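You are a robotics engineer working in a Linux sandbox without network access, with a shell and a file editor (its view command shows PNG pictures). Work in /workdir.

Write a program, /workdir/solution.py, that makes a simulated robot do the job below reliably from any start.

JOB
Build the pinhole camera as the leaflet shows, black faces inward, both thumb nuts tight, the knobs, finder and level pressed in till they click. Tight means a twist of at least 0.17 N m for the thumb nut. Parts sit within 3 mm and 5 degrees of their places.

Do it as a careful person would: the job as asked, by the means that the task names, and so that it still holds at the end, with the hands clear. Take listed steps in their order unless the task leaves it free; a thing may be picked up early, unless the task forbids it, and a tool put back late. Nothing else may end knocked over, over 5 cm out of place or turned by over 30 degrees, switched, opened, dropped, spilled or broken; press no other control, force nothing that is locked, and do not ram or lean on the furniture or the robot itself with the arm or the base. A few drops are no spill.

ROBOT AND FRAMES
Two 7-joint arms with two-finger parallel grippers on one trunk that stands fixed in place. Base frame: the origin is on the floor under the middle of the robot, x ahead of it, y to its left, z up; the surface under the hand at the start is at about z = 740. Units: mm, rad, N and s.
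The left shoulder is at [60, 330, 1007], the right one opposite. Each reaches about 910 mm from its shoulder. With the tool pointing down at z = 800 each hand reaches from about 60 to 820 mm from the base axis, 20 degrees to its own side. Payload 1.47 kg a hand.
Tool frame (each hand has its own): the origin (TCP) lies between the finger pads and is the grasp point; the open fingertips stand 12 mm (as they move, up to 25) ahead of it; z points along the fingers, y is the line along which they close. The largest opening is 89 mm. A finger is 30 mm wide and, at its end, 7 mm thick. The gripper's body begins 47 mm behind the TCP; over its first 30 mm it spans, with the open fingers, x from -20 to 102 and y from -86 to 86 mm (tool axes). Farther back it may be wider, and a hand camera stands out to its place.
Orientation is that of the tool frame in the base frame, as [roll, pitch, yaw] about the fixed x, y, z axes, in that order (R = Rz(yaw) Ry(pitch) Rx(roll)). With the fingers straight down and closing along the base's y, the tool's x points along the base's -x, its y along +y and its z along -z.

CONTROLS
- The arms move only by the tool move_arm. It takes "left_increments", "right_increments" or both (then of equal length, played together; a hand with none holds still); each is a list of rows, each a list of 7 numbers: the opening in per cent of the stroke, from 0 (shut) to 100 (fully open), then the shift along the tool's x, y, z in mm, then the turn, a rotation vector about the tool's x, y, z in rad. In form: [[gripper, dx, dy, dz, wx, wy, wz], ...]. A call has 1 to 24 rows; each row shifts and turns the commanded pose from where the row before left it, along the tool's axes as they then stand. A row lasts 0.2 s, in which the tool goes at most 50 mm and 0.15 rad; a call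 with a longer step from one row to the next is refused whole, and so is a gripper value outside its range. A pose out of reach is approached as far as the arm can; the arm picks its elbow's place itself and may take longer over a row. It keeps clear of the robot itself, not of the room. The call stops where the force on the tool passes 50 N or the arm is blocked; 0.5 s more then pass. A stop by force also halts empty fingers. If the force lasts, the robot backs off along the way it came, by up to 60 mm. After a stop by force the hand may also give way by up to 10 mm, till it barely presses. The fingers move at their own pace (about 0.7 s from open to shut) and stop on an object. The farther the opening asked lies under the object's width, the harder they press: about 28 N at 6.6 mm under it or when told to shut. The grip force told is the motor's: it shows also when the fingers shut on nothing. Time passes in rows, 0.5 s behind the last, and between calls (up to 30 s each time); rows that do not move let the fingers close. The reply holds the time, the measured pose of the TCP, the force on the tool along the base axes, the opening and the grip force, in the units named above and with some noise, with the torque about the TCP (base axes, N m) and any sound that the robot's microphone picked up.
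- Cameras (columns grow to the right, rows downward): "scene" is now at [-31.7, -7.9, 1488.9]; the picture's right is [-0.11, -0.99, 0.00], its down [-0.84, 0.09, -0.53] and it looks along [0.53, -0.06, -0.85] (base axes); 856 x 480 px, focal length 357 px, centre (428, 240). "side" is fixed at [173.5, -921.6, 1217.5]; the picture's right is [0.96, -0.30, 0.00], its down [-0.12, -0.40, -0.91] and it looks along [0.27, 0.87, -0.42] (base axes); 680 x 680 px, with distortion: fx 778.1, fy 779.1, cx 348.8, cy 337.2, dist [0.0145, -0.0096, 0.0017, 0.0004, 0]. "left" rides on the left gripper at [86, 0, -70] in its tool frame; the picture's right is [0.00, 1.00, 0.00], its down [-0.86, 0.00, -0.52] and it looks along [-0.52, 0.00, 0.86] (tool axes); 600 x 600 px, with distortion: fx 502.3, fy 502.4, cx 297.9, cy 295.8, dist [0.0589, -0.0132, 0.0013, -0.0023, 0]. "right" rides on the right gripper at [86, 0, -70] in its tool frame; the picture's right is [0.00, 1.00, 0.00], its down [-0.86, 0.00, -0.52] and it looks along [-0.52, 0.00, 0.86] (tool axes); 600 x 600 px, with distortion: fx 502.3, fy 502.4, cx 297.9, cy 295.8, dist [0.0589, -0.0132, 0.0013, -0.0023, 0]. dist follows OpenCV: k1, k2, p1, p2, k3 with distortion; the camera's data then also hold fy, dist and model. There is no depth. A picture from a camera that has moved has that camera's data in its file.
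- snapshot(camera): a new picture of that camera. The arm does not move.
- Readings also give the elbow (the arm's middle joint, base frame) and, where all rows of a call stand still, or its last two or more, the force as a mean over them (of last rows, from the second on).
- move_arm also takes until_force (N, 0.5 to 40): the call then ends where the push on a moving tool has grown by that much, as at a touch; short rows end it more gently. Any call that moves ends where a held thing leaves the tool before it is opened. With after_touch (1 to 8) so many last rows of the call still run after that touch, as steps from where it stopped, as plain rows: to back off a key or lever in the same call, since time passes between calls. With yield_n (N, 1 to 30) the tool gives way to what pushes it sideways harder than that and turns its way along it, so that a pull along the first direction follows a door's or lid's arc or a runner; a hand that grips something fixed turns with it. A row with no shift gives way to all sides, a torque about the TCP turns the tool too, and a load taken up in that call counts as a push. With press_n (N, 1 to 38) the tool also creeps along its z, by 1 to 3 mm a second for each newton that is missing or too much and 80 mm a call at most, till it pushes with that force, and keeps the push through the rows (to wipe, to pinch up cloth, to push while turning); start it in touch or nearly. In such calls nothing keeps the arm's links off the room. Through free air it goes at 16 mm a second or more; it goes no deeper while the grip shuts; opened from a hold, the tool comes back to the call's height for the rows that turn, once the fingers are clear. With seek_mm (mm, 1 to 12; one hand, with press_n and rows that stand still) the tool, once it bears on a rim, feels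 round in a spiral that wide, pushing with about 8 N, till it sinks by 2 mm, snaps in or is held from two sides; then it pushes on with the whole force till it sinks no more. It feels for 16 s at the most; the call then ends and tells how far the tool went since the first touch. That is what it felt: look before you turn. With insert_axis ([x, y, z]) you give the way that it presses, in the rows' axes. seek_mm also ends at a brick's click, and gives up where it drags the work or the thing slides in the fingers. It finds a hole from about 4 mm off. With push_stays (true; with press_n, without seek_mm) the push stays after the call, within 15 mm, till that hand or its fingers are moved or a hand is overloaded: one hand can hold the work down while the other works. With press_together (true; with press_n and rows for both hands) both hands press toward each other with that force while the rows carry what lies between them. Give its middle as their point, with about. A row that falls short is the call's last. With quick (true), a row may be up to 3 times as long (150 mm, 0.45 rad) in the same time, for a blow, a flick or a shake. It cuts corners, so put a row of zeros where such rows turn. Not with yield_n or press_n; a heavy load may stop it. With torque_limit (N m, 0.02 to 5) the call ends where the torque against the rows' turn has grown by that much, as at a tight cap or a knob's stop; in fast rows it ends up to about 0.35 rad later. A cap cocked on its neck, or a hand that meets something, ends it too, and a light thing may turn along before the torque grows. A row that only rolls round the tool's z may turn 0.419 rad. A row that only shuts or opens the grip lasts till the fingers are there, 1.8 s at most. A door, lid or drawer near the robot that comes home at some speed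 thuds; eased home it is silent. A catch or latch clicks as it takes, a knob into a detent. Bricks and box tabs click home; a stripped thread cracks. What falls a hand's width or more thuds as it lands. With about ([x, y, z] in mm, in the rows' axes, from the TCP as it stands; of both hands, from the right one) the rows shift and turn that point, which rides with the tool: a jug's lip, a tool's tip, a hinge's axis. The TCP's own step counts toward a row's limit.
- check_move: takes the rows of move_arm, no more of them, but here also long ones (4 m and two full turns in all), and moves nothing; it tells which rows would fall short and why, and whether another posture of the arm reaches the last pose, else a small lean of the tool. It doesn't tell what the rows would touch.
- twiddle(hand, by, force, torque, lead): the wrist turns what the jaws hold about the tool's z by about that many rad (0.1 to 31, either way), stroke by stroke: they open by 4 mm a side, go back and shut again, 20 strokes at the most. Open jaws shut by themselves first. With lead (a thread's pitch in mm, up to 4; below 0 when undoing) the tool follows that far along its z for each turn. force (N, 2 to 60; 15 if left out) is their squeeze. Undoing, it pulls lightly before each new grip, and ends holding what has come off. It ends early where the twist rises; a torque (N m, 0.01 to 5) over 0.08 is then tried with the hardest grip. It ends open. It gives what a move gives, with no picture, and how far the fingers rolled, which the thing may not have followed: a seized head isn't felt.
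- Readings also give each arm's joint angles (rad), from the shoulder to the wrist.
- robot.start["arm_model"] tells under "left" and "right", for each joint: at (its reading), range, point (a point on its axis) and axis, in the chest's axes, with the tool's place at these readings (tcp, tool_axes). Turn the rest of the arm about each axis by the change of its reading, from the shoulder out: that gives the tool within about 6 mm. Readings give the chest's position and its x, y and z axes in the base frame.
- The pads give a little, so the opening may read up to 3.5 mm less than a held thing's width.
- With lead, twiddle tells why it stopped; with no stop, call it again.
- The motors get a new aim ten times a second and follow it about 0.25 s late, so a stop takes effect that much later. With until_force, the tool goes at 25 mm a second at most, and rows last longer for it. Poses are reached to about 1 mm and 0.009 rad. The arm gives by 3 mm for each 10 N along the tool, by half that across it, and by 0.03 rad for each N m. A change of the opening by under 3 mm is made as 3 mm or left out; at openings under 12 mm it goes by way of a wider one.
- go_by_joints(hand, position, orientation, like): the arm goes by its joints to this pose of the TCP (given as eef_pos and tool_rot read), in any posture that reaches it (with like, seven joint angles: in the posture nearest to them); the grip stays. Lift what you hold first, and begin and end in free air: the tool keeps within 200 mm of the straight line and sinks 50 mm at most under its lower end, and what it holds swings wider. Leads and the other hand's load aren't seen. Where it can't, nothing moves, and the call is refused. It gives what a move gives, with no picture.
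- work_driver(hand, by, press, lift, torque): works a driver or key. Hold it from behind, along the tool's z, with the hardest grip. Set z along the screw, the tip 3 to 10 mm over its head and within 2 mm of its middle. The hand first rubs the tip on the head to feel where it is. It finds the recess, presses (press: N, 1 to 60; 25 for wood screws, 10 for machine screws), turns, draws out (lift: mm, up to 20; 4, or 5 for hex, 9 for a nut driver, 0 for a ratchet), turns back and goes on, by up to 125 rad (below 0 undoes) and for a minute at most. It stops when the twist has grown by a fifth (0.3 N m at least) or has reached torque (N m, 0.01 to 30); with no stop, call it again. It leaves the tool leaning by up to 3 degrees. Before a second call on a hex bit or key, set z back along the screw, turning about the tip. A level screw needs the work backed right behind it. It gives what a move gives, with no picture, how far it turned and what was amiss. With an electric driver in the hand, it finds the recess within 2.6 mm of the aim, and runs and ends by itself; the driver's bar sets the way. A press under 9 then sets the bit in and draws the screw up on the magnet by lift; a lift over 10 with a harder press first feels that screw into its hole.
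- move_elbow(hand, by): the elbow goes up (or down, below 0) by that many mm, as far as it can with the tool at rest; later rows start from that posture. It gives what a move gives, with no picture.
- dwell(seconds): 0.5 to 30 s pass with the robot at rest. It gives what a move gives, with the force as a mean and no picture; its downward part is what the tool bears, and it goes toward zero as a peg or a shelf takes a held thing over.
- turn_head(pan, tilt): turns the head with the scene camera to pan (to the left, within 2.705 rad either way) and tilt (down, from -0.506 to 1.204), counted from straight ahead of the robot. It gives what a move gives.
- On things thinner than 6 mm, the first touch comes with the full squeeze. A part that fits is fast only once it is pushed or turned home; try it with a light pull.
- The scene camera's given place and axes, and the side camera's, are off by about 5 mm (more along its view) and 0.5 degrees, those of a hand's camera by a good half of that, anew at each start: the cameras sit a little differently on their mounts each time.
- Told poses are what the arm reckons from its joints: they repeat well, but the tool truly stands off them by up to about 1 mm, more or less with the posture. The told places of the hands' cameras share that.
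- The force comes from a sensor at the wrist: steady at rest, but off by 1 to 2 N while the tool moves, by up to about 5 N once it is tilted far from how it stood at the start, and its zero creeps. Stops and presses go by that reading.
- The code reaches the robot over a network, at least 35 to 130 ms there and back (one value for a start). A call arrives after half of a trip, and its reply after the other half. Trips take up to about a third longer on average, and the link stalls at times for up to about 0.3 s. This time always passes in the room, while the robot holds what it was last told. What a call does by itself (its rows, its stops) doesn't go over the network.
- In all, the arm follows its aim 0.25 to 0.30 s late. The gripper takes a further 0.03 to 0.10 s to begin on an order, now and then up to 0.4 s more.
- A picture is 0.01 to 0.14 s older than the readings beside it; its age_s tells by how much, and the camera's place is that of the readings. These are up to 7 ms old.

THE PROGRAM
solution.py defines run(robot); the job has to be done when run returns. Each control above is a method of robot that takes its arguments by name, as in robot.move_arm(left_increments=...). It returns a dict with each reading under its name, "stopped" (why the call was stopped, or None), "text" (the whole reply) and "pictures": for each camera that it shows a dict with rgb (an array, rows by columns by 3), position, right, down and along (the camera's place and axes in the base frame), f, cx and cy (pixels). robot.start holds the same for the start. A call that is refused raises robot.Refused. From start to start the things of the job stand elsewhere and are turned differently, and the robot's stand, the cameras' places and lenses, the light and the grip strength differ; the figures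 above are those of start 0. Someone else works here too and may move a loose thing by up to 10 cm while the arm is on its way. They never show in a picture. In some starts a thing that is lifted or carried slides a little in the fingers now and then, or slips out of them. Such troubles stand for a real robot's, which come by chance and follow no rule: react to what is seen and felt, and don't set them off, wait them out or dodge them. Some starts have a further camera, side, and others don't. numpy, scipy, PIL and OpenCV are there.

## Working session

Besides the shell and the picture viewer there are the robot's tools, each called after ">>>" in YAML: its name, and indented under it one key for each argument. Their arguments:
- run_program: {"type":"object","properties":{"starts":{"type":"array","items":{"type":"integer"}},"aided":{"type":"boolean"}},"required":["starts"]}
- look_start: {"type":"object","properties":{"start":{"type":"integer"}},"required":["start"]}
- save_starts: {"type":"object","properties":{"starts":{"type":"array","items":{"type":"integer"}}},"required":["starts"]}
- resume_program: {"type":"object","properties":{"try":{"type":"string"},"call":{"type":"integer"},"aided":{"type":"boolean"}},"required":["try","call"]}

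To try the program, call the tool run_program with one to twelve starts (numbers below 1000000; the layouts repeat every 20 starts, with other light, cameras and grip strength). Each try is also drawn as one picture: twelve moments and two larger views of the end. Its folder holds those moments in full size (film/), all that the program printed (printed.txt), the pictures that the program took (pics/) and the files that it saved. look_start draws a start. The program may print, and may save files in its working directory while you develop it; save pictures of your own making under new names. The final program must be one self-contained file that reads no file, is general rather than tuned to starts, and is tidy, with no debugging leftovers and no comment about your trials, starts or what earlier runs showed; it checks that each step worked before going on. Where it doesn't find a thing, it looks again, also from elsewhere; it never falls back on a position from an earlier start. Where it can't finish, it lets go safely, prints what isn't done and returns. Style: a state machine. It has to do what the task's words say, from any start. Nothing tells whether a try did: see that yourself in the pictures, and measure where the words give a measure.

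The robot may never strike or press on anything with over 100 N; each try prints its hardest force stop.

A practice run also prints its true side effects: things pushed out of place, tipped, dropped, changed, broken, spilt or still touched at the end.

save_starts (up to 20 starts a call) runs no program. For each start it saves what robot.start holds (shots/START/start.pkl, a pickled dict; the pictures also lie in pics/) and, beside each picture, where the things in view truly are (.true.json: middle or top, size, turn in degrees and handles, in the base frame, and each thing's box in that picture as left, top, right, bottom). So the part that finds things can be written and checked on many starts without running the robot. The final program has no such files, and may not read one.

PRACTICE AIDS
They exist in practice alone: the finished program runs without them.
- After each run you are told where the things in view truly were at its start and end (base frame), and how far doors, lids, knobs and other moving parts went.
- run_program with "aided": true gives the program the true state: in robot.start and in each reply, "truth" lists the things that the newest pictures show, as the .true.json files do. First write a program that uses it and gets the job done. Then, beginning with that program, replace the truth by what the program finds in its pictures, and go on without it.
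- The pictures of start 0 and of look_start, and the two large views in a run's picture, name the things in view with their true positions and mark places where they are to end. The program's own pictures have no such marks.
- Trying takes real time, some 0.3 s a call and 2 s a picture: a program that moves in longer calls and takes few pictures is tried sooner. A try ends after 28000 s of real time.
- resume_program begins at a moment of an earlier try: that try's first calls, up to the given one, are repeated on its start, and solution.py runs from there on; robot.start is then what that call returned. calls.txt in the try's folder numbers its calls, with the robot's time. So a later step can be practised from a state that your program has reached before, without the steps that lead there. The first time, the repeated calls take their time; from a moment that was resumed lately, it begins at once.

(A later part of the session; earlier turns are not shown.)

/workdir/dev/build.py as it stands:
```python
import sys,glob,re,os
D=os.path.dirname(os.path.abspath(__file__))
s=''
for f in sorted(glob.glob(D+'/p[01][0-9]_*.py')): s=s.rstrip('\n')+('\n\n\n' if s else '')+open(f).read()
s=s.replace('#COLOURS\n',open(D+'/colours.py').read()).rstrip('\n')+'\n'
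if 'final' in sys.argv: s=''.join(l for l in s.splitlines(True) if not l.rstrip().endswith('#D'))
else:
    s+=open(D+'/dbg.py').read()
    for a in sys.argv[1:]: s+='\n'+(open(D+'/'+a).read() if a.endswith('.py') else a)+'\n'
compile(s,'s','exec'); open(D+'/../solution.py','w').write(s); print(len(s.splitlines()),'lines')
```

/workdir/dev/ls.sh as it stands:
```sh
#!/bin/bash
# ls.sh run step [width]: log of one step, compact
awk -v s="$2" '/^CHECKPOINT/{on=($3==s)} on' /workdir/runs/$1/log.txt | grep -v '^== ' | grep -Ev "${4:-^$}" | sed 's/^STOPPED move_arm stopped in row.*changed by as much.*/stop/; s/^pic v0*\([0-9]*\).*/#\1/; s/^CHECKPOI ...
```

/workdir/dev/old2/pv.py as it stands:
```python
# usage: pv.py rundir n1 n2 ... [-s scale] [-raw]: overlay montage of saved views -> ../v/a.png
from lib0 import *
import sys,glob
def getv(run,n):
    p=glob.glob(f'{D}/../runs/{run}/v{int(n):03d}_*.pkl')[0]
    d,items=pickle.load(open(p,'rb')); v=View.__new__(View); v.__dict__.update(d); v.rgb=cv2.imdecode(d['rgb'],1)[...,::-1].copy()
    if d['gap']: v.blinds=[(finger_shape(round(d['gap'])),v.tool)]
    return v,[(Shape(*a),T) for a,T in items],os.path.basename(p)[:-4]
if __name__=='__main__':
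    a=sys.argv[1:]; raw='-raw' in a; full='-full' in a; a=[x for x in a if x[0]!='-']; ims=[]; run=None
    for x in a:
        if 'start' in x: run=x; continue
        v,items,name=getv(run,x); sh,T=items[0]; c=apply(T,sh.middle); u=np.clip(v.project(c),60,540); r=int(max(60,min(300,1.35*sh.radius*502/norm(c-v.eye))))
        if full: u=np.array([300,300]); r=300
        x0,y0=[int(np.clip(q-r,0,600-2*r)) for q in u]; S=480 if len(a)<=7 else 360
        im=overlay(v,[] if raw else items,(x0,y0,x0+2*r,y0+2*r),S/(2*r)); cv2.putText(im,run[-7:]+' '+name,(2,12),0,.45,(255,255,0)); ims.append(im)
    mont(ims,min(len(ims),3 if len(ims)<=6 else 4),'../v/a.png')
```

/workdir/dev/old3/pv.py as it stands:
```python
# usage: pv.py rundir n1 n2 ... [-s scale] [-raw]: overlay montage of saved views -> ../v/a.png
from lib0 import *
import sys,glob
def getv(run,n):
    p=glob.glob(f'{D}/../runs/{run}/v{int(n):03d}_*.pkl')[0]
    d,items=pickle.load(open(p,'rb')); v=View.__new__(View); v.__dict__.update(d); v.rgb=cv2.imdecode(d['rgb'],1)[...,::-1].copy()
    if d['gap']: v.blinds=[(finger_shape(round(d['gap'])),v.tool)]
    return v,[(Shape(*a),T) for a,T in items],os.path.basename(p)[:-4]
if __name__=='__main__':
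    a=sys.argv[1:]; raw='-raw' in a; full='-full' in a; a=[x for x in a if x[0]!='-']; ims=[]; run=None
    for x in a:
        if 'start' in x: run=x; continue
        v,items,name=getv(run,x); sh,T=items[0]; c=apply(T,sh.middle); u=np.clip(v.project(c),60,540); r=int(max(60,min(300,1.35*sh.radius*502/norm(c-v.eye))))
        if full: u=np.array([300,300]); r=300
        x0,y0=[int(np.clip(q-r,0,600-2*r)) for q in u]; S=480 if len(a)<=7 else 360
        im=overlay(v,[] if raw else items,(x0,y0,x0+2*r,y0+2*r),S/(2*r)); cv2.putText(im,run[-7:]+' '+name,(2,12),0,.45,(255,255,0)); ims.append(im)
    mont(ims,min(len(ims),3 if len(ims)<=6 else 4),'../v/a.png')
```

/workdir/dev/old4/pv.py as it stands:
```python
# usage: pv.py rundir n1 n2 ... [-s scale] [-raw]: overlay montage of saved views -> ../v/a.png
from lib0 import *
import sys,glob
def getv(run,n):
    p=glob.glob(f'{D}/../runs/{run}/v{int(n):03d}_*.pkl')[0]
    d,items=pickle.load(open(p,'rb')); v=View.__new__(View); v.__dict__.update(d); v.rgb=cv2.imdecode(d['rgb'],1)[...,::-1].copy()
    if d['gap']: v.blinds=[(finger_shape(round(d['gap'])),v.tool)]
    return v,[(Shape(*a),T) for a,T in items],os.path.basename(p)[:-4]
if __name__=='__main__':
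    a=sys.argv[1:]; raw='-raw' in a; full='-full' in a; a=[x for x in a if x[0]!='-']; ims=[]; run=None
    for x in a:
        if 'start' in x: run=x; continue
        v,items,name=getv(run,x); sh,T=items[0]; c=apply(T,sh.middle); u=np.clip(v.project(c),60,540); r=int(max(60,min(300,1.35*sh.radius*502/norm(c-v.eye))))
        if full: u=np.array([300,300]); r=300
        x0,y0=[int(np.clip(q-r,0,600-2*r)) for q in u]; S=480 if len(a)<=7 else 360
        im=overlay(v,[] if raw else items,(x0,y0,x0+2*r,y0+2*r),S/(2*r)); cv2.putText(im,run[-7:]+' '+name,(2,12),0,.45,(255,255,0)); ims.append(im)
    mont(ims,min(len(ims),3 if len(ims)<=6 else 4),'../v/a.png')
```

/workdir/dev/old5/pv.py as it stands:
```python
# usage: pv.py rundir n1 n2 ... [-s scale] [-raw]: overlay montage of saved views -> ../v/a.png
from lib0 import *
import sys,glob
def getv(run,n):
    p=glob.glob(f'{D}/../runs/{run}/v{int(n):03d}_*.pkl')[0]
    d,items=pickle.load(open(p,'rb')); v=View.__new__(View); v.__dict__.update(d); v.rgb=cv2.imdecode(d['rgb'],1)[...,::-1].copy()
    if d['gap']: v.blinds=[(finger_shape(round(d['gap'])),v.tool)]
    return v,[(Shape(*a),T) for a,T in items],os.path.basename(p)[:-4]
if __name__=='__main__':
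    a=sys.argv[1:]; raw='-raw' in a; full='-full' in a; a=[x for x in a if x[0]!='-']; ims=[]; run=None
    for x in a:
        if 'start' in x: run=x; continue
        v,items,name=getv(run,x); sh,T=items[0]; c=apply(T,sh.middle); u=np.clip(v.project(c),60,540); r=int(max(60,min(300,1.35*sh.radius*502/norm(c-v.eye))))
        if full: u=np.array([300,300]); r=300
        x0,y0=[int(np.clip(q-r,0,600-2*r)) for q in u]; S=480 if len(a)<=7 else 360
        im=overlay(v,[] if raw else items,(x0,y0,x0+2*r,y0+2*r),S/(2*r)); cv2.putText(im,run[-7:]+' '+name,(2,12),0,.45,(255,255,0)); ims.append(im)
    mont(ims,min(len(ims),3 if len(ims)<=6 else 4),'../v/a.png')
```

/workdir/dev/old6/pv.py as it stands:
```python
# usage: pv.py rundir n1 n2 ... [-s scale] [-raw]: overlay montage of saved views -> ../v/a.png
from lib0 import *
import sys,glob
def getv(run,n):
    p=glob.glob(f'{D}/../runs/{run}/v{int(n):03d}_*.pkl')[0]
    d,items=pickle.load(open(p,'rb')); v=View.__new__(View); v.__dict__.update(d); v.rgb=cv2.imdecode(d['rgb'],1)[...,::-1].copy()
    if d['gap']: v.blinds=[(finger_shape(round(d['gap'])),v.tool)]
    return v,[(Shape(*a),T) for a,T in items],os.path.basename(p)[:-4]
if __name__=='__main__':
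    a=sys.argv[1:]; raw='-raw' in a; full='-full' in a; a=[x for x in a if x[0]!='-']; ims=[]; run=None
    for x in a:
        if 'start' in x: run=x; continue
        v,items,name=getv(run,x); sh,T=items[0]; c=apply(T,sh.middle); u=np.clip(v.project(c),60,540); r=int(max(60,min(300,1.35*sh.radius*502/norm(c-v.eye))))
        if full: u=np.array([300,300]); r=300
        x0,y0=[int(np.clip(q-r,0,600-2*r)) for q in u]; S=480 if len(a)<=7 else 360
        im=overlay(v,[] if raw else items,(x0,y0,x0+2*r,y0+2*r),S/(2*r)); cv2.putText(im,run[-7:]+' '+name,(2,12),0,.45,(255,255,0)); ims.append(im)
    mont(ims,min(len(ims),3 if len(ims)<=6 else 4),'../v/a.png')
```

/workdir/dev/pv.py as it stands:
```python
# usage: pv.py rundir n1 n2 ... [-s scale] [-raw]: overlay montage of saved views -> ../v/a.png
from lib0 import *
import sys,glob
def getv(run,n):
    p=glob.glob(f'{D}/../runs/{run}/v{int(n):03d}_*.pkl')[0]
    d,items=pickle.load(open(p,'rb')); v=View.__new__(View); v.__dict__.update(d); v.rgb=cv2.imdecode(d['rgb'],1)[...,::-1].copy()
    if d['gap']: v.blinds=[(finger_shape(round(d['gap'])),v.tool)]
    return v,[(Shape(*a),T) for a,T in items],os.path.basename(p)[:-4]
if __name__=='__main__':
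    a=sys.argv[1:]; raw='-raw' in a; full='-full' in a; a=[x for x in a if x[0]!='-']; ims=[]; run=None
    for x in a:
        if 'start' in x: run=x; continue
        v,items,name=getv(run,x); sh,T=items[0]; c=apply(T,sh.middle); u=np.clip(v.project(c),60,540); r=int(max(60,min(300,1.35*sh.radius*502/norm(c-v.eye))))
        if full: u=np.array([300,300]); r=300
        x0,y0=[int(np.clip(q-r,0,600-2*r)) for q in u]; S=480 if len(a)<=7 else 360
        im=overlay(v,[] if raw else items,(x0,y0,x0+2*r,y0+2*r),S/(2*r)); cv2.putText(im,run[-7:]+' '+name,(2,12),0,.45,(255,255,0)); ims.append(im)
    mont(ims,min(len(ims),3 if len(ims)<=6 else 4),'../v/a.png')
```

```bash
cd /workdir/dev; ./ls.sh 032_start56 11 130 | cut -c1-2500; echo; ./ls.sh 032_start56 12 170 | cut -c1-7000
```

```text
CK step 12 thumb nut call 106|inspect thumb nut moved [0.6 1.5 0.0] 29.52 zz 1.00 merit 1.64 0.79 0.86 -1.05|#22|plan thumb nut  right 2.61 tip [0.0 0.0 3.0] tilts 0.01 0.00 gap 41 early 0.00|approach thumb nut moved [-0.5 0.7 -0.0] 10.19 zz 1.00 merit 1.55 0.83 0.73 -0.99|#23|gap 24.80 25 [-0.2 -0.5 -0.3]|load [-0.5 -0.2 -0.0] [-0.1 -0.2] 0.67 18.46|loose [-0.5 -0.2 -0.0] [-1.6 -0.7] 0.73 21.87|lead 3.15 needs 5.84|base [0.3 0.6 -0.0] -0.04 0.54 44.64|base moved? [0.3 0.4 -0.0] (0.54 43.80)|#24|load [-0.0 0.0 -0.0] [-0.1 -0.1] 0.70 19.99|base [0.1 -0.3 -0.0] -0.11 0.59 62.86|#25|aligned [0.0 -0.4] [0.0 0.0 0.2]|stop|lowered 9.36 [0.5 -0.6] [-0.6 -0.7 -0.3]|load [-0.0 -0.0 -0.0] [-0.1 -0.1] 0.69 19.97|loose [-0.0 -0.1 0.0] [-1.4 -0.6] 0.73 22.26|lead 2.17 needs 6.12|base [-0.0 0.0 -0.0] 0.05 0.59 61.58|#26|retry 1 missed [0.4 -0.7] aim [-0.2 0.0]|stop|lowered 8.89 [0.3 -0.5] [-0.6 -0.3 -0.6]|retry 2 missed [0.3 -0.5] aim [-0.2 0.2]|stop|lowered 6.69 [0.8 0.0] [-0.1 -0.4 0.0]|back 5.29 [2.6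 -0.1 -0.9] [-0.2 -0.3 -0.6]|on 4.89 [-1.5 -1.0 -2.5]|pull 5.49 [-0.7 -0.3 -2.9]|TEXT {'fingers rolled': 16.057, 'strokes': 6}|TEXT {'fingers rolled': 14.015, 'strokes': 7}|STOPPED twiddle the twist at the wrist rose to the torque asked for|TEXT {'fingers rolled': 2.164, 'strokes': 4}|base [0.3 -0.0 -0.0] -0.03 0.04 -26.39|base moved? [76.0 129.6 0.0] (0.56 68.38)|verify [0.0 -0.0 -0.6] [0.0 -0.0 -0.0] 0.21 -0.56|#27|base [-0.6 -1.8 0.0] 0.22 0.49 27.90|base moved? [-0.8 -2.0 0.0] (0.49 27.14)|verify [0.0 0.0 0.0] [0.0 0.0 0.0] 0.00 0|#28|TROUBLE verify the thumb nut isn't seen on its seat|base [0.1 -0.2 0.0] -0.29 0.58 51.94|seek thumb nut [533.0 -38.9 844.5] 0.00 1.79 0.98 0.98|#29|leaning 0.57 0.72 (2.06 0.16)|inspect thumb nut moved [1.9 -1.0 -1.7] 156.01 zz 0.75 merit 1.34 0.62 0.72 -1.09|#30|leaning 0.44 0.73 (2.87 0.01)|inspect thumb nut moved [5.7 1.0 -2.8] 143.81 zz 1.00 merit 1.41 0.68 0.73 -1.01|#31|plan thumb nut  left 3.46 tip [0.0 0.0 3.0] tilts 0.64 0.00 gap 41 early 0.00|approach thumb nut moved [0.2 -0.5 -0.0] 12.45 zz 1.00 merit 1.15 0.48 0.67 -1.00|#32|gap 24.40 25 [-0.5 0.2 -0.2]|load [0.4 -0.0 0.0] [-0.0 -0.0] 0.41 4.77|loose [-1.5 0.2 3.0] [-0.5 -10.3] 0.73 20.80|lead 16.47 needs 3.58|#33|load [0.1 0.1 0.0] [-0.0 -0.0] 0.38 3.45|load [0.1 -0.0 0.0] [0.0 0.0] 0.67 18.37|lead 15.58 needs 3.52|#34|SLID|base [-0.3 1.5 0.0] -1.34 0.09 -44.33|base moved? [-10.5 10.7 -0.0] (0.11 -36.22)|base [0.4 -0.2 -0.0] 0.16 0.02 -67.81|base moved? [0.7 -0.1 -0.0] (0.02 -67.75)|base [0.2 -0.2 0.0] -0.43 0.02 -51.06|base moved? [-11.7 12.1 0.0] (0.05 -39.59)|base [-0.3 -0.1 -0.0] -0.46 0.02 -51.61|base moved? [-11.6 11.9 -0.0] (0.04 -41.00)|base [-0.1 0.5 -0.0] 0.25 0.05 -55.83|base moved? [-1.0 5.8 -0.0] (0.04 -50.49)|base [-0.1 0.6 0.0] -0.43 0.07 -37.55|base moved? [-2.3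 4.0 0.0] (0.09 -33.71)|TROUBLE carry the camera isn't made out|STOPPED move_arm stopped in row 8 (left hand): the held thing left the tool; the commanded pose is now the measured one|SOUND heard thud|TROUBLE recover the part has slipped out of the fingers|base [0.5 0.6 0.0] -0.32 0.04 -39.37|base moved? [-37.2 28.6 0.0] (0.46 9.84)|#35|base [0.4 0.4 -0.0] -0.15 0.04 -42.27|base moved? [-27.0 27.7 0.0] (0.76 37.51)|#36|#37|seek thumb nut [497.7 40.3 839.0] 1.00 1.62 0.78 0.84|#38|inspect thumb nut moved [-0.9 -0.1 0.0] 1.09 zz 1.00 merit 1.44 0.63 0.81 -1.07|#39|plan thumb nut  left 3.15 tip [0.0 0.0 3.0] tilts 0.01 0.00 gap 41 early 0.00|approach thumb nut moved [-0.5 0.1 -0.0] 0.13 zz 1.00 merit 1.22 0.49 0.72 -1.04|#40|gap 24.80 25 [-0.9 -0.8 0.1]|load [-0.2 0.0 -0.0] [0.0 -0.0] 0.36 2.37|loose [0.2 0.1 -0.0] [-0.5 -12.3] 0.79 24.35|lead 22.23 needs 1.68|#41|load [0.2 0.1 -0.0] [0.0 -0.0] 0.35 1.43|load [0.2 0.1 0.0] [0.1 0.1] 0.79 24.60|lead 23.80 needs 1.65|#42|SLID|base [-0.8 0.9 0.0] -0.29 0.09 -32.93|base moved? [96.1 200.5 -0.0] (0.09 -0.43)|base [0.2 -0.6 -0.0] 0.30 0.03 -73.42|base moved? [-9.3 -12.0 0.0] (0.08 -43.47)|base [-0.4 0.6 0.0] 0.25 0.02 -45.25|base moved? [-13.1 7.8 -0.0] (0.04 -40.74)|base [0.1 0.2 0.0] -0.00 0.05 -59.90|base moved? [-0.7 13.0 -0.0] (0.07 -51.84)|base [0.4 -0.6 -0.0] 0.33 0.05 -52.28|base moved? [-4.6 -8.3 0.0] (0.14 -41.88)|base [-0.5 -0.1 0.0] -0.01 0.09 -30.62|base moved? [-7.8 -12.4 0.0] (0.22 -14.09)|TROUBLE carry the camera isn't made out|STOPPED move_arm stopped in row 13 (left hand): the force on the tool passed its limit at 50 N (the readings are from after the stop); the commanded pose is now the measu|SHORT left (67.90 0.02) stopped in row 13 (left hand): the force on the tool passed its limit at 50 N (the readings are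 from after the stop); the commanded pose is now th|TROUBLE recover the left arm has met something|STOPPED move_arm stopped in row 4 (left hand): the force on the tool passed its limit at 54 N (the readings are from after the stop); the commanded pose is now the measur|SHORT left (67.52 0.02) stopped in row 4 (left hand): the force on the tool passed its limit at 54 N (the readings are from after the stop); the commanded pose is now the|TROUBLE recover the left arm has met something|STOPPED move_arm stopped in row 4 (left hand): the force on the tool passed its limit at 53 N (the readings are from after the stop); the commanded pose is now the measur|SHORT left (67.71 0.01) stopped in row 4 (left hand): the force on the tool passed its limit at 53 N (the readings are from after the stop); the commanded pose is now the|TROUBLE recover the left arm has met something|STOPPED move_arm stopped in row 4 (left hand): the force on the tool passed its limit at 51 N (the readings are from after the stop); the commanded pose is now the measur|SHORT left (67.57 0.01) stopped in row 4 (left hand): the force on the tool passed its limit at 51 N (the readings are from after the stop); the commanded pose is now the|TROUBLE recover the left arm has met something|STOPPED move_arm stopped in row 4 (left hand): the force on the tool passed its limit at 63 N (the readings are from after the stop); the commanded pose is now the measur|SHORT left (67.46 0.01) stopped in row 4 (left hand): the force on the tool passed its limit at 63 N (the readings are from after the stop); the commanded pose is now the|TROUBLE recover the left arm has met something|STOPPED move_arm stopped in row 4 (left hand): the force on the tool passed its limit at 52 N (the readings are from after the stop); the commanded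 pose is now the measur|SHORT left (67.38 0.02) stopped in row 4 (left hand): the force on the tool passed its limit at 52 N (the readings are from after the stop); the commanded pose is now the|TROUBLE recover the left arm has met something|STOPPED move_arm stopped in row 4 (left hand): the force on the tool passed its limit at 51 N (the readings are from after the stop); the commanded pose is now the measur|SHORT left (67.24 0.01) stopped in row 4 (left hand): the force on the tool passed its limit at 51 N (the readings are from after the stop); the commanded pose is now the|TROUB
```

View /workdir/runs/032_start56/film.png

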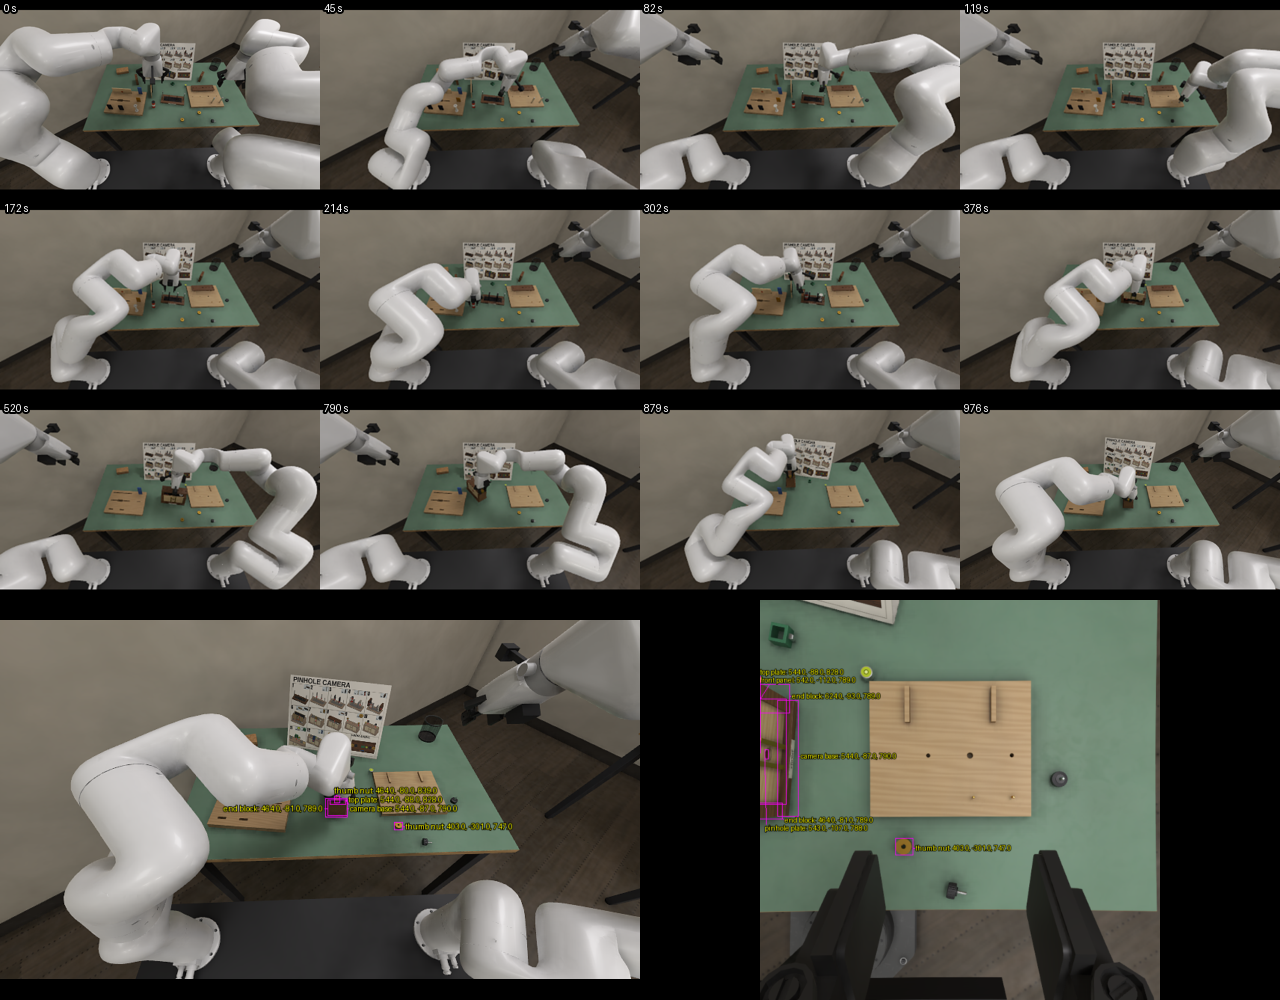

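```bash
cd /workdir/runs; for r in 026_start5[3-9] 026_start6* 024_start4*; do echo -n "$r: "; awk '/^CHECKPOINT/{on=($3==12||$3==13||$3==14)} on' $r/log.txt | grep -aE "fingers rolled|STOPPED twiddle|^CHECKPOINT|^lowered|^base moved" | sed "s/TEXT {'fingers rolled': //; s/, 'strokes': /\//; s/}//; s/STOPPED twiddle the twist at the wrist rose to the torque asked for/T/; s/^CHECKPOINT step \([0-9]*\).*/CK\1/; s/^lowered \([^ ]*\).*/h\1/; s/^base moved? \(\[[^]]*\]\).*/M\1/" | tr '\n' ' ' | cut -c1-330; echo; done; grep -a -n "twiddle" 032_start56/calls.txt | head -5 | cut -c1-400
```

```text
026_start53: CK12 M[-0.7 -0.0 0.0] M[-0.1 -0.4 0.0] h5.46 18.85/7 15.708/6 T 2.339/3 CK13 h8.38 h8.11 h7.61 h6.71 STOPPED twiddle the grip shut on nothing 0.873/1 h0.20 h-2.06 19.373/7 STOPPED twiddle the grip shut on nothing 9.25/4 M[2.0 0.1 0.0] h5.33 h5.97 20.001/7 15.708/6 T 1.902/3 CK14 T TEXT {'right_still pressing with': 10, 'fingers 

026_start54: CK12 M[-2.6 0.9 0.0] h5.89 17.453/7 15.708/6 T 4.346/4 M[4.5 -0.3 0.0] CK13 h7.25 h7.92 h4.22 18.5/7 15.324/7 T 3.578/5 CK14 T TEXT {'right_still pressing with': 10, 'fingers rolled': 0.716/2 CK14 T TEXT {'left_still pressing with': 10, 'fingers rolled': 0.349/2 CK14 h4.54 

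026_start55: CK12 h5.80 20.001/7 15.708/6 T 1.833/3 CK13 M[0.4 0.6 0.0] M[0.2 -1.7 0.0] h5.80 19.373/7 15.708/6 T 2.356/3 CK14 T TEXT {'left_still pressing with': 10, 'fingers rolled': 0.192/2 CK14 M[0.7 -1.3 0.0] T TEXT {'right_still pressing with': 10, 'fingers rolled': 0.367/2 CK14 h-0.15 h3.48 M[1.0 -0.4 0.0] 

026_start56: 
026_start57: 
026_start58: CK12 h7.09 h8.00 h5.20 17.802/7 15.708/6 T 4.067/4 M[1.5 2.3 0.0] CK13 h5.75 17.279/7 15.359/6 T 4.974/4 CK14 T TEXT {'left_still pressing with': 10, 'fingers rolled': 0.192/2 CK14 T TEXT {'right_still pressing with': 10, 'fingers rolled': 0.471/2 CK14 h0.21 h-0.21 h8.76 h4.50 

026_start59: CK12 h5.55 20.001/7 15.882/6 T 1.484/3 CK13 h5.15 17.802/7 15.708/6 T 4.067/4 M[1.6 -2.5 -0.0] CK14 T TEXT {'right_still pressing with': 10, 'fingers rolled': 0.541/2 CK14 T TEXT {'left_still pressing with': 10, 'fingers rolled': 0.349/2 CK14 h-0.37 h3.56 

026_start60: CK12 M[-0.1 0.6 0.0] M[0.0 -0.1 0.0] h5.66 19.024/7 15.708/6 T 2.356/3 CK13 h0.24 h4.09 h5.10 16.406/6 15.708/6 T 5.411/4 M[-1.6 -3.8 -0.0] CK14 T TEXT {'right_still pressing with': 10, 'fingers rolled': 0.192/2 CK14 T TEXT {'left_still pressing with': 10, 'fingers rolled': 0.541/2 CK14 h-1.41 h4.28 

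026_start61: CK12 h7.25 h7.45 h7.10 h8.50 h8.50 h6.83 h6.70 18.675/7 11.135/6 T 6.301/7 CK13 h5.96 STOPPED twiddle the grip shut on nothing 2.967/2 M[0.5 1.1 -0.0] 

026_start62: CK12 h5.54 18.326/7 15.359/6 T 3.578/4 CK13 h5.41 17.628/7 15.708/6 T 4.014/4 M[1.4 -1.9 0.0] CK14 T TEXT {'right_still pressing with': 10, 'fingers rolled': 0.157/2 CK14 T TEXT {'left_still pressing with': 10, 'fingers rolled': 0.175/2 CK14 h-1.18 h-0.07 h4.01 

026_start63: CK12 h5.77 18.326/7 15.708/6 T 3.421/4 CK13 h8.73 h7.45 h6.60 18.151/7 T 10.612/6 CK14 T TEXT {'right_still pressing with': 10, 'fingers rolled': 0.175/2 CK14 TEXT {'left_still pressing with': 10, 'fingers rolled': 7.994/4 CK14 T TEXT {'left_still pressing with': 10, 'fingers rolled': 1.484/3 CK14 h-1.27 h-0.36 h-2.09 h-1.90 h0.

024_start40: 
024_start41: 
024_start42: 
024_start43: 
024_start44: 
024_start46: 
024_start47: 
024_start48: 
024_start49: 
497:497 719.6 s twiddle
498:498 790.1 s twiddle
499:499 814.3 s twiddle
```

```bash
cd /workdir/dev; cat p06_arm.py
```

```text
# ---------------------------------------------------------------- arms

STROKE = 88.8
DOWN = np.diag([-1.0, 1.0, -1.0])


class Trouble(Exception):
    """Something did not go as it should."""


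def tip_at(gap):
    """How far the fingertips stand ahead of the TCP at an opening."""
    lean = (35.465 - (STROKE - gap) / 2) / 55
    return 55 * math.sqrt(1 - lean * lean) - 30.04


@functools.lru_cache(maxsize=64)
def hand_balls(gap):
    """The hand at an opening as balls in the tool frame: middles and radii."""
    balls = []
    for back, side in itertools.product((0, 2.5, 5, 8, 12, 16, 21, 27, 34, 42), BOTH):
        wide = min(16.0, 12 + 0.8 * back)
        thick = float(np.interp(back, (0, 12, 20, 45), (7, 8.5, 15, 26)))
        rim = [(x, y) for x in np.linspace(-wide, wide, 9) for y in (0, thick)]
        rim += [(k * wide, y * thick) for k in BOTH for y in (0.33, 0.67)]
        balls += [(x, side * (gap / 2 + y), tip_at(gap) - back, 0) for x, y in rim]
    balls += [(0, y * (0.37 * gap + 24), -68, 22) for y in np.linspace(-1, 1, 7)]
    for k in BOTH:
        balls += [(0, k * (gap / 2 + 20), tip_at(gap) - 58, 16), (0, k * (0.37 * gap + 37), tip_at(gap) - 67, 16),
                  (84, k * 10, -70, 22), (0, k * 15, -100, 36), (-43, k * 8, -88, 16), (-43, k * 8, -105, 16)]
    balls += [(55, 0, -100, 24), (0, 0, -140, 45), (0, 0, -200, 50), (0, 0, -245, 55)]
    balls = np.array(balls)
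    return balls[:, :3], balls[:, 3]


@functools.lru_cache(maxsize=64)
def finger_shape(gap):
    """What the fingers hide from the hand's own camera."""
    tip = tip_at(gap) + 1.2
    layers = ((0, 14, 8.5), (14, 40, 17), (40, 70, 42))
    return Shape([box(35, (k * max(gap / 2 - 1.6, gap / 4), k * (gap / 2 + thick)), (tip - far, tip - near), "black")
                  for k in BOTH for near, far, thick in layers], step=50)


@functools.lru_cache(maxsize=64)
def hand_shape(gap):
    """A hand and its wrist, for the other hand to keep clear of."""
    body = [box(50, 0.74 * gap + 108, (-100, -20), "black"), box((0, 106), 64, (-125, -47), "black"),
            cyl(120, (-330, -75), "black")]
    return Shape(finger_shape(gap).solids + body, step=50)


def between(A, B, count):
    """Poses at even steps from A, which is left out, to B."""
    swing = rotvec(A[:3, :3].T @ B[:3, :3])
    return [pose(A[:3, 3] + t * (B[:3, 3] - A[:3, 3]), A[:3, :3] @ rot(t * swing))
            for t in np.arange(1, count + 1) / count]


def raised(T, by):
    return shift(z=by) @ T


class Chain:
    """An arm's kinematics, from the robot's own model of its joints."""

    def __init__(self, model, chest):
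        self.at, self.limits = np.array(model["at"]), np.array(model["range"])
        self.points = apply(chest, model["point"])
        self.axes = unit(np.array(model["axis"]) @ chest[:3, :3].T)
        self.tool = chest @ pose(model["tcp"], Rotation.from_matrix(
            np.array(model["tool_axes"]).T).as_matrix())
        self.sense = np.sign(self.axes[6] @ self.tool[:3, 2])
        self.skews = np.array([cross(axis, np.eye(3)).T for axis in self.axes])

    def forward(self, Q):
        """For rows of joint angles: the tool's poses, and each joint's point and axis."""
        T = np.tile(np.eye(4), (len(Q), 1, 1))
        step, points, axes = T.copy(), [], []
        for point, axis, K, angle in zip(self.points, self.axes, self.skews, (Q - self.at).T):
            points.append(T[:, :3, :3] @ point + T[:, :3, 3])
            axes.append(T[:, :3, :3] @ axis)
            angle = angle[:, None, None]
            step[:, :3, :3] = np.eye(3) + np.sin(angle) * K + (1 - np.cos(angle)) * (K @ K)
            step[:, :3, 3] = point - step[:, :3, :3] @ point
            T = T @ step
        return T @ self.tool, np.stack(points, 1), np.stack(axes, 1)

    def room(self, Q):
        return np.minimum(Q - self.limits[:, 0], self.limits[:, 1] - Q)

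    def solve(self, goals, seed):
        """Joint angles for each goal and how awkward they are (inf where it isn't reached)."""
        goals = np.asarray(goals)
        Q = np.tile(seed, (len(goals), 1))
        for _ in range(24):
            T, points, axes = self.forward(Q)
            z = T[:, :3, 2]
            miss = np.hstack([(goals[:, :3, 3] - T[:, :3, 3]) / 300, goals[:, :3, 2] - z])
            ease = np.clip(self.room(Q) / 0.3, 0.15, 1)
            J = ease[..., None] * np.concatenate([cross(axes, T[:, None, :3, 3] - points) / 300,
                                                  cross(axes, z[:, None])], 2)
            step = ease * (J @ np.linalg.solve(J.transpose(0, 2, 1) @ J + 5e-4 * np.eye(6),
                                               miss[..., None]))[..., 0]
            step /= np.maximum(np.abs(step).max(1, keepdims=True) / 0.25, 1)
            Q = np.clip(Q + step, self.limits[:, 0] + 0.03, self.limits[:, 1] - 0.03)
        T, _, axes = self.forward(Q)
        x, goal_x = T[:, :3, 0], goals[:, :3, 0]
        Q[:, 6] = wrap(Q[:, 6] + np.arctan2((cross(x, goal_x) * axes[:, 6]).sum(1), (x * goal_x).sum(1)))
        room = self.room(Q)
        elbow = np.linalg.norm(points[:, 5] - points[:, 0], axis=1)
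        across = np.linalg.norm(points[:, 5] - points[:, 0] * (1, -1, 1), axis=1)
        strain = (6 * np.maximum(0.5 - room[:, 6], 0) + 6 * np.maximum(0.45 - Q[:, 5], 0)
                  + 0.05 * np.maximum(elbow - 615, 0) + 2 * np.maximum(np.abs(Q[:, 4]) - 1.3, 0)
                  + 0.05 * np.maximum(330 - across, 0))
        reached = (np.abs(miss).max(1) < 2e-3) & (room[:, 6] > 0.08)
        return Q, np.where(reached, strain, np.inf)

    def forearm(self, q):
        """Balls along the wrist and the forearm."""
        points = self.forward(q[None])[1][0]
        share = np.linspace(0, 0.8, 5)[:, None]
        return points[5] + share * (points[3] - points[5]), np.full(5, 58.0)


class Arm:
    """One arm with its hand and camera.

    T is the measured pose and aim the commanded one. mount is the camera's pose in the tool frame;
    load is the shape in the fingers, load_width wide, with its pose in that frame.
    """

    def __init__(self, rig, hand):
        start = rig.robot.start
        self.rig, self.hand, self.side = rig, hand, 1 if hand == "left" else -1
        chest = pose(start["chest position"], np.array(start["chest axes"]).T)
        self.chain = Chain(start["arm_model"][hand], chest)
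        self.read(start)
        self.aim, self.grip, self.parked, self.stopped = self.T, 100.0, False, None
        self.load, self.load_width, self.way_back = None, 0.0, []
        self.mount = inv(self.T) @ View(start["pictures"][hand]).T

    def read(self, reply):
        def reading(name):
            return np.array(reply[f"{self.hand}_{name}"], float)

        self.T = pose(reading("eef_pos"), Rotation.from_euler("xyz", reading("tool_rot")).as_matrix())
        self.q, self.force = reading("joint angles"), reading("ft_force")
        self.gap = float(reading("finger_gap"))

    def rows(self, path, stride, swing):
        rows, here = [], self.aim
        for goal in path:
            far, angle = apart(here, goal)
            for T in between(here, goal, math.ceil(max(far / stride, angle / swing) - 1e-4)):
                step, here = inv(here) @ T, T
                rows.append([self.grip, *step[:3, 3].tolist(), *rotvec(step).tolist()])
        return rows

    def call(self, name, **arguments):
        """Runs a control that leaves the commanded pose about where the tool ends."""
        reply, self.parked = self.rig.call(name, **arguments), False
        self.stopped = reply["stopped"]
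        turned = apart(self.aim, self.T)[1] > 0.015
        self.aim = self.T if turned else pose(self.T[:3, 3], self.aim[:3, :3])
        if self.load and self.gap < self.load_width - 1.6:
            self.load = None
            raise Trouble("the part has slipped out of the fingers")
        return reply

    def play(self, rows, **options):
        return self.call("move_arm", **{self.hand + "_increments": rows}, **options)

    def follow(self, path, stride=46.0, swing=0.145, rest=0, **options):
        """Moves through the poses of path; tells whether it came to the end unstopped."""
        still = [[self.grip] + [0.0] * 6]
        rows = self.rows(path, stride, swing) + still * rest or still
        calls = math.ceil(len(rows) / 24)
        for part in np.array_split(np.array(rows), calls):
            if self.play(part.tolist(), **options)["stopped"]:
                return False
        far, angle = apart(path[-1], self.T)
        if far < 2.5 and angle < 0.02:
            self.aim = path[-1]
        return far < 6 and angle < 0.05

    def reaches(self, path):
        """Asks the robot whether the arm can follow a path from where it is."""
        rows = self.rows(path, 1e3, 2.0) or [[self.grip] + [0.0] * 6]
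        try:
            reply = self.rig.robot.check_move(**{self.hand + "_increments": rows})
        except self.rig.robot.Refused:
            return False
        return not any("fall short" in key for key in reply)

    def settle(self, goal, point=(0, 0, 0), within=0.55):
        """Brings the tool to goal, most exactly at a point that is given in the tool frame."""
        force = self.force
        for _ in range(4):
            miss = apply(goal, point) - apply(self.T, point)
            swing = rotvec(goal[:3, :3] @ self.T[:3, :3].T)
            swing = np.where(np.abs(swing) > 0.0058, swing, 0)
            if np.abs(miss).max() < within and not swing.any() or norm(self.force - force) > 6:
                return
            R = rot(swing)
            miss -= (R - np.eye(3)) @ self.T[:3, :3] @ point
            aim = pose(self.aim[:3, 3] + np.round(miss), R @ self.aim[:3, :3])
            self.follow([aim], stride=10, swing=0.05, rest=1)

    def set_gap(self, gap):
        aim, self.grip = self.aim, min(100.0, max(0.0, 100 * gap / STROKE))
        self.play([[self.grip] + [0.0] * 6])
        self.aim = aim

    def viewpoint(self, target, far, heading, lean=0.0):
        """The tool's pose for the camera to see target. The camera stands out from the hand toward
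        heading; with no lean it looks straight down, and with a lean it looks back at the hand's side."""
        camera = pose(target) @ turn(z=heading - QUARTER) @ turn(x=math.pi - lean) @ shift(z=-far)
        return camera @ inv(self.mount)

    def look(self):
        view = View(self.rig.robot.snapshot(camera=self.hand)["pictures"][self.hand])
        view.T, view.tool = self.T @ self.mount, self.T
        view.blinds = [(finger_shape(round(self.gap)), view.tool)]
        return view

    def balls(self):
        """The hand, as it is about to be opened, and its load as balls in the tool frame."""
        points, radii = hand_balls(round(max(self.gap, self.grip * STROKE / 100)))
        few = (radii > 0) | (np.arange(len(radii)) % 3 == 0)
        held = apply(self.load[1], self.load[0].points[::4]) if self.load else np.zeros((0, 3))
        return np.vstack([points[few], held]), np.concatenate([radii[few], np.zeros(len(held))])


class Rig:
    """The robot, with the newest readings of both arms and whether a click has been heard."""

    def __init__(self, robot):
        self.robot, self.clicked = robot, False
        self.arms = [Arm(self, hand) for hand in HANDS]

    def call(self, name, **arguments):
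        reply = getattr(self.robot, name)(**arguments)
        for arm in self.arms:
            arm.read(reply)
        self.clicked |= any(sound in str(reply.get("heard")) for sound in ("snap", "click"))
        return reply
```

```bash
cd /workdir/dev; export OMP_NUM_THREADS=1; python pv.py 032_start56 25 26 27 28 29 30; ls /workdir/runs/032_start56/film; sed -n 470,505p /workdir/runs/032_start56/calls.txt | tr '\n' ';'
```

```text
00_0s.png
01_45s.png
02_82s.png
03_119s.png
04_172s.png
05_214s.png
06_302s.png
07_378s.png
08_520s.png
09_790s.png
10_879s.png
11_976s.png
470 614.1 s move_arm;471 615.3 s move_arm;472 617.0 s move_arm;473 617.1 s check_move;474 619.6 s move_arm;475 619.7 s snapshot;476 621.4 s move_arm;477 622.6 s move_arm;478 622.6 s snapshot;479 623.7 s move_arm;480 625.6 s move_arm;481 626.5 s move_arm;482 626.6 s snapshot;483 628.0 s move_arm;484 629.8 s move_arm;485 630.8 s move_arm;486 631.7 s move_arm;487 633.6 s move_arm;488 634.4 s move_arm;489 638.6 s move_arm;490 642.8 s move_arm;491 648.5 s move_arm;492 653.5 s move_arm;493 654.7 s move_arm;494 655.5 s move_arm;495 656.4 s move_arm;496 657.4 s move_arm;497 719.6 s twiddle;498 790.1 s twiddle;499 814.3 s twiddle;500 815.1 s move_arm;501 816.3 s move_arm;502 817.2 s move_arm;503 817.3 s snapshot;504 818.5 s check_move;505 823.5 s move_arm;
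```

View /workdir/v/a.png

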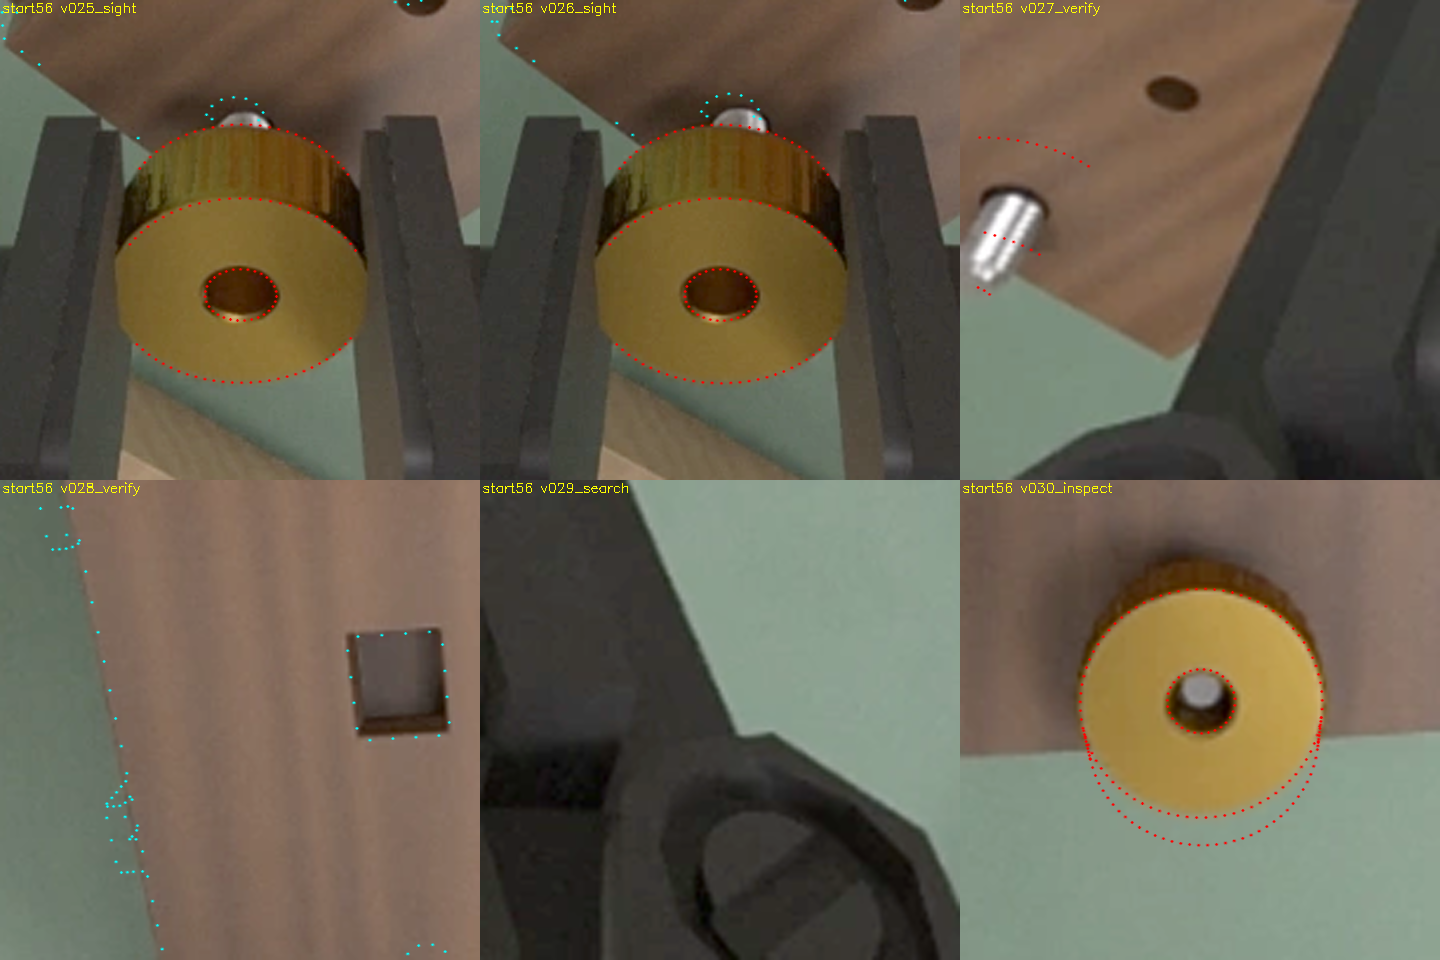

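```bash
cd /workdir/dev; export OMP_NUM_THREADS=1; cat > /tmp/probe2.py <<'E'
def run(robot):
    import cv2
    r=robot.start
    print('start',r['right_eef_pos'],r['right_tool_rot'],r['right_finger_gap'],r['right_ft_force'])
    for k in range(8):
        r=robot.twiddle(hand='right',by=5.0,force=15,torque=0.06,lead=0.8)
        print(k,r['text'][:160].replace('\n',' ; ') if k==0 else '',r['fingers rolled'],r['strokes'],r['stopped'],r['right_eef_pos'],r['right_ft_force'],r['right_moment'],r['right_finger_gap'],r['time'])
        t=robot.snapshot(camera='right').get('truth',[])
        print('   ',[(x['name'],x.get('middle'),x.get('turn')) for x in t if 'nut' in x['name'] or 'base' in x['name']] if t and isinstance(t[0],dict) else str(t)[:300])
E
python build.py "$(cat /tmp/probe2.py)"; cat /workdir/shots/20/pics/*right.true.json | head -c 500
```

```text
2847 lines
{"time_s": 0.0, "things": [{"name": "camera base", "centre": [430.0, -100.0, 790.0], "size": [180.0, 80.0, 101.0], "yaw": -90.0, "tilt": 0, "foot_top_z": [740.0, 841.0], "box": [302, 83, 605, 206]}, {"name": "end block", "centre": [330.0, -160.0, 775.0], "size": [20.0, 66.0, 70.0], "yaw": 109.0, "tilt": 0, "foot_top_z": [740.0, 810.0], "box": [338, -10, 400, 55]}, {"name": "light baffle", "centre": [441.0, 316.0, 778.0], "size": [8.0, 29.0, 68.0], "yaw": -13.0, "tilt": 0, "foot_top_z": [744.0, 8
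```

>>> resume_program:
  try: "032_start56"
  call: 496
  aided: true

```text
start 56: the program ran to its end; ended at 852 s after 16 calls; force stops 0; side effects: none; picture: runs/033_start56/film.png
truly, at the start (base frame, mm): camera base middle [527.0, -121.0, 790.0], turned -100.0 degrees; end block middle [733.0, 171.0, 775.0], turned 102.0 degrees; light baffle middle [451.0, 337.0, 778.0], turned -7.0 degrees; film roller middle [480.0, -410.0, 790.0], turned -90.0 degrees; end block middle [751.0, -394.0, 775.0], turned -123.0 degrees; light baffle middle [441.0, 258.0, 778.0], turned -7.0 degrees; film roller middle [480.0, -470.0, 790.0], turned -90.0 degrees; film roll middle [471.0, 28.0, 772.0], turned 36.0 degrees; empty spool middle [428.0, 148.0, 794.0], turned -97.0 degrees; front panel middle [630.0, 45.0, 775.0], turned -179.0 degrees; window panel middle [599.0, 274.0, 779.0], turned -97.0 degrees; pinhole plate middle [507.0, 139.0, 778.0], turned -97.0 degrees; sliding shutter middle [581.0, 130.0, 792.0], turned -97.0 degrees; top plate middle [622.0, -375.0, 772.0], turned -90.0 degrees; thumb nut middle [403.0, -301.0, 747.0], turned 36.0 degrees; thumb nut middle [351.0, -170.0, 747.0], turned 97.0 degrees
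truly, at the end (base frame, mm): camera base middle [604.0, 7.0, 790.0], turned 35.0 degrees; end block middle [538.0, -38.0, 789.0], turned -145.0 degrees; light baffle middle [633.0, 20.0, 788.0], turned 34.0 degrees; film roller middle [569.0, 3.0, 786.0], turned 72.0 degrees; end block middle [670.0, 53.0, 789.0], turned 35.0 degrees; light baffle middle [582.0, -15.0, 788.0], turned 34.0 degrees; film roller middle [621.0, 38.0, 786.0], turned 95.0 degrees; film roll middle [560.0, -23.0, 786.0], turned 64.0 degrees; empty spool middle [648.0, 38.0, 786.0], turned 14.0 degrees; front panel middle [619.0, -13.0, 789.0], turned 34.0 degrees; window panel middle [590.0, 28.0, 789.0], turned -146.0 degrees; pinhole plate middle [616.0, -9.0, 788.0], turned 34.0 degrees; sliding shutter middle [580.0, 131.0, 792.0], turned -97.0 degrees; top plate middle [605.0, 8.0, 828.0], turned 35.0 degrees; thumb nut middle [403.0, -301.0, 747.0], turned 36.0 degrees; thumb nut middle [538.0, -38.0, 839.0], turned -117.0 degrees
start [542.6, -43.2, 865.4] [3.14, -0.005, -1.395] 33.2 [-0.1, -0.4, -0.2]
0 time: 686.4 ; left_eef_pos: [441.1, 386.7, 1177.1] ; left_tool_rot: [-3.134, -0.536, 0.0] ; left_ft_force: [-0.3, -0.1, 0.0] ; left_mean force: [-0.35, -0.01, 0.03] ; lef 4.992 3 None [540.5, -38.7, 864.8] [0.0, -0.1, 0.0] [0.03, -0.01, 0.01] 36.8 686.4
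    [('camera base', None, None), ('thumb nut', None, None), ('thumb nut', None, None)]
1  4.992 4 None [539.1, -38.6, 864.1] [-0.2, -0.3, 0.1] [0.06, -0.05, 0.01] 37.6 715.0
    [('camera base', None, None), ('thumb nut', None, None), ('thumb nut', None, None)]
2  4.992 3 None [539.1, -38.5, 861.9] [-0.4, -0.4, 0.0] [0.08, -0.06, 0.01] 37.6 735.9
    [('camera base', None, None), ('thumb nut', None, None), ('thumb nut', None, None)]
3  4.992 3 None [539.0, -38.5, 860.9] [-0.4, -0.5, 0.1] [0.08, -0.05, 0.01] 37.2 764.6
    [('camera base', None, None), ('thumb nut', None, None), ('thumb nut', None, None)]
4  4.992 3 None [539.3, -38.9, 860.4] [-0.4, -0.4, 0.0] [0.07, -0.05, 0.01] 37.2 785.7
    [('camera base', None, None), ('thumb nut', None, None), ('thumb nut', None, None)]
5  4.992 3 None [539.1, -38.0, 859.3] [-0.4, -0.2, 0.0] [0.04, -0.05, 0.01] 36.0 813.0
    [('camera base', None, None), ('thumb nut', None, None), ('thumb nut', None, None)]
6  3.7 4 the twist at the wrist rose to the torque asked for [538.9, -37.5, 859.2] [-0.5, -0.1, 0.0] [0.03, -0.07, 0.01] 36.0 840.9
    [('camera base', None, None), ('thumb nut', None, None), ('thumb nut', None, None)]
7  0.017 2 the twist at the wrist rose to the torque asked for [539.0, -37.8, 859.3] [-0.7, -0.5, 0.1] [0.08, -0.11, 0.01] 36.0 852.0
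    [('camera base', None, None), ('thumb nut', None, None), ('thumb nut', None, None)]
```

```bash
cd /workdir/runs/033_start56; ls pics | head -20; python -c "
from PIL import Image
import glob
f=sorted(glob.glob('pics/*right.png'))
ims=[Image.open(x).resize((400,400)) for x in (f[0],f[1],f[-1])]
a=Image.new('RGB',(1200,400))
[a.paste(im,(400*i,0)) for i,im in enumerate(ims)]
a.save('/workdir/v/a.png'); print(f[0],f[1],f[-1])"
```

```text
548_right.json
548_right.png
550_right.json
550_right.png
553_right.json
553_right.png
555_right.json
555_right.png
558_right.json
558_right.png
560_right.json
560_right.png
563_right.json
563_right.png
565_right.json
565_right.png
pics/548_right.png pics/550_right.png pics/565_right.png
```

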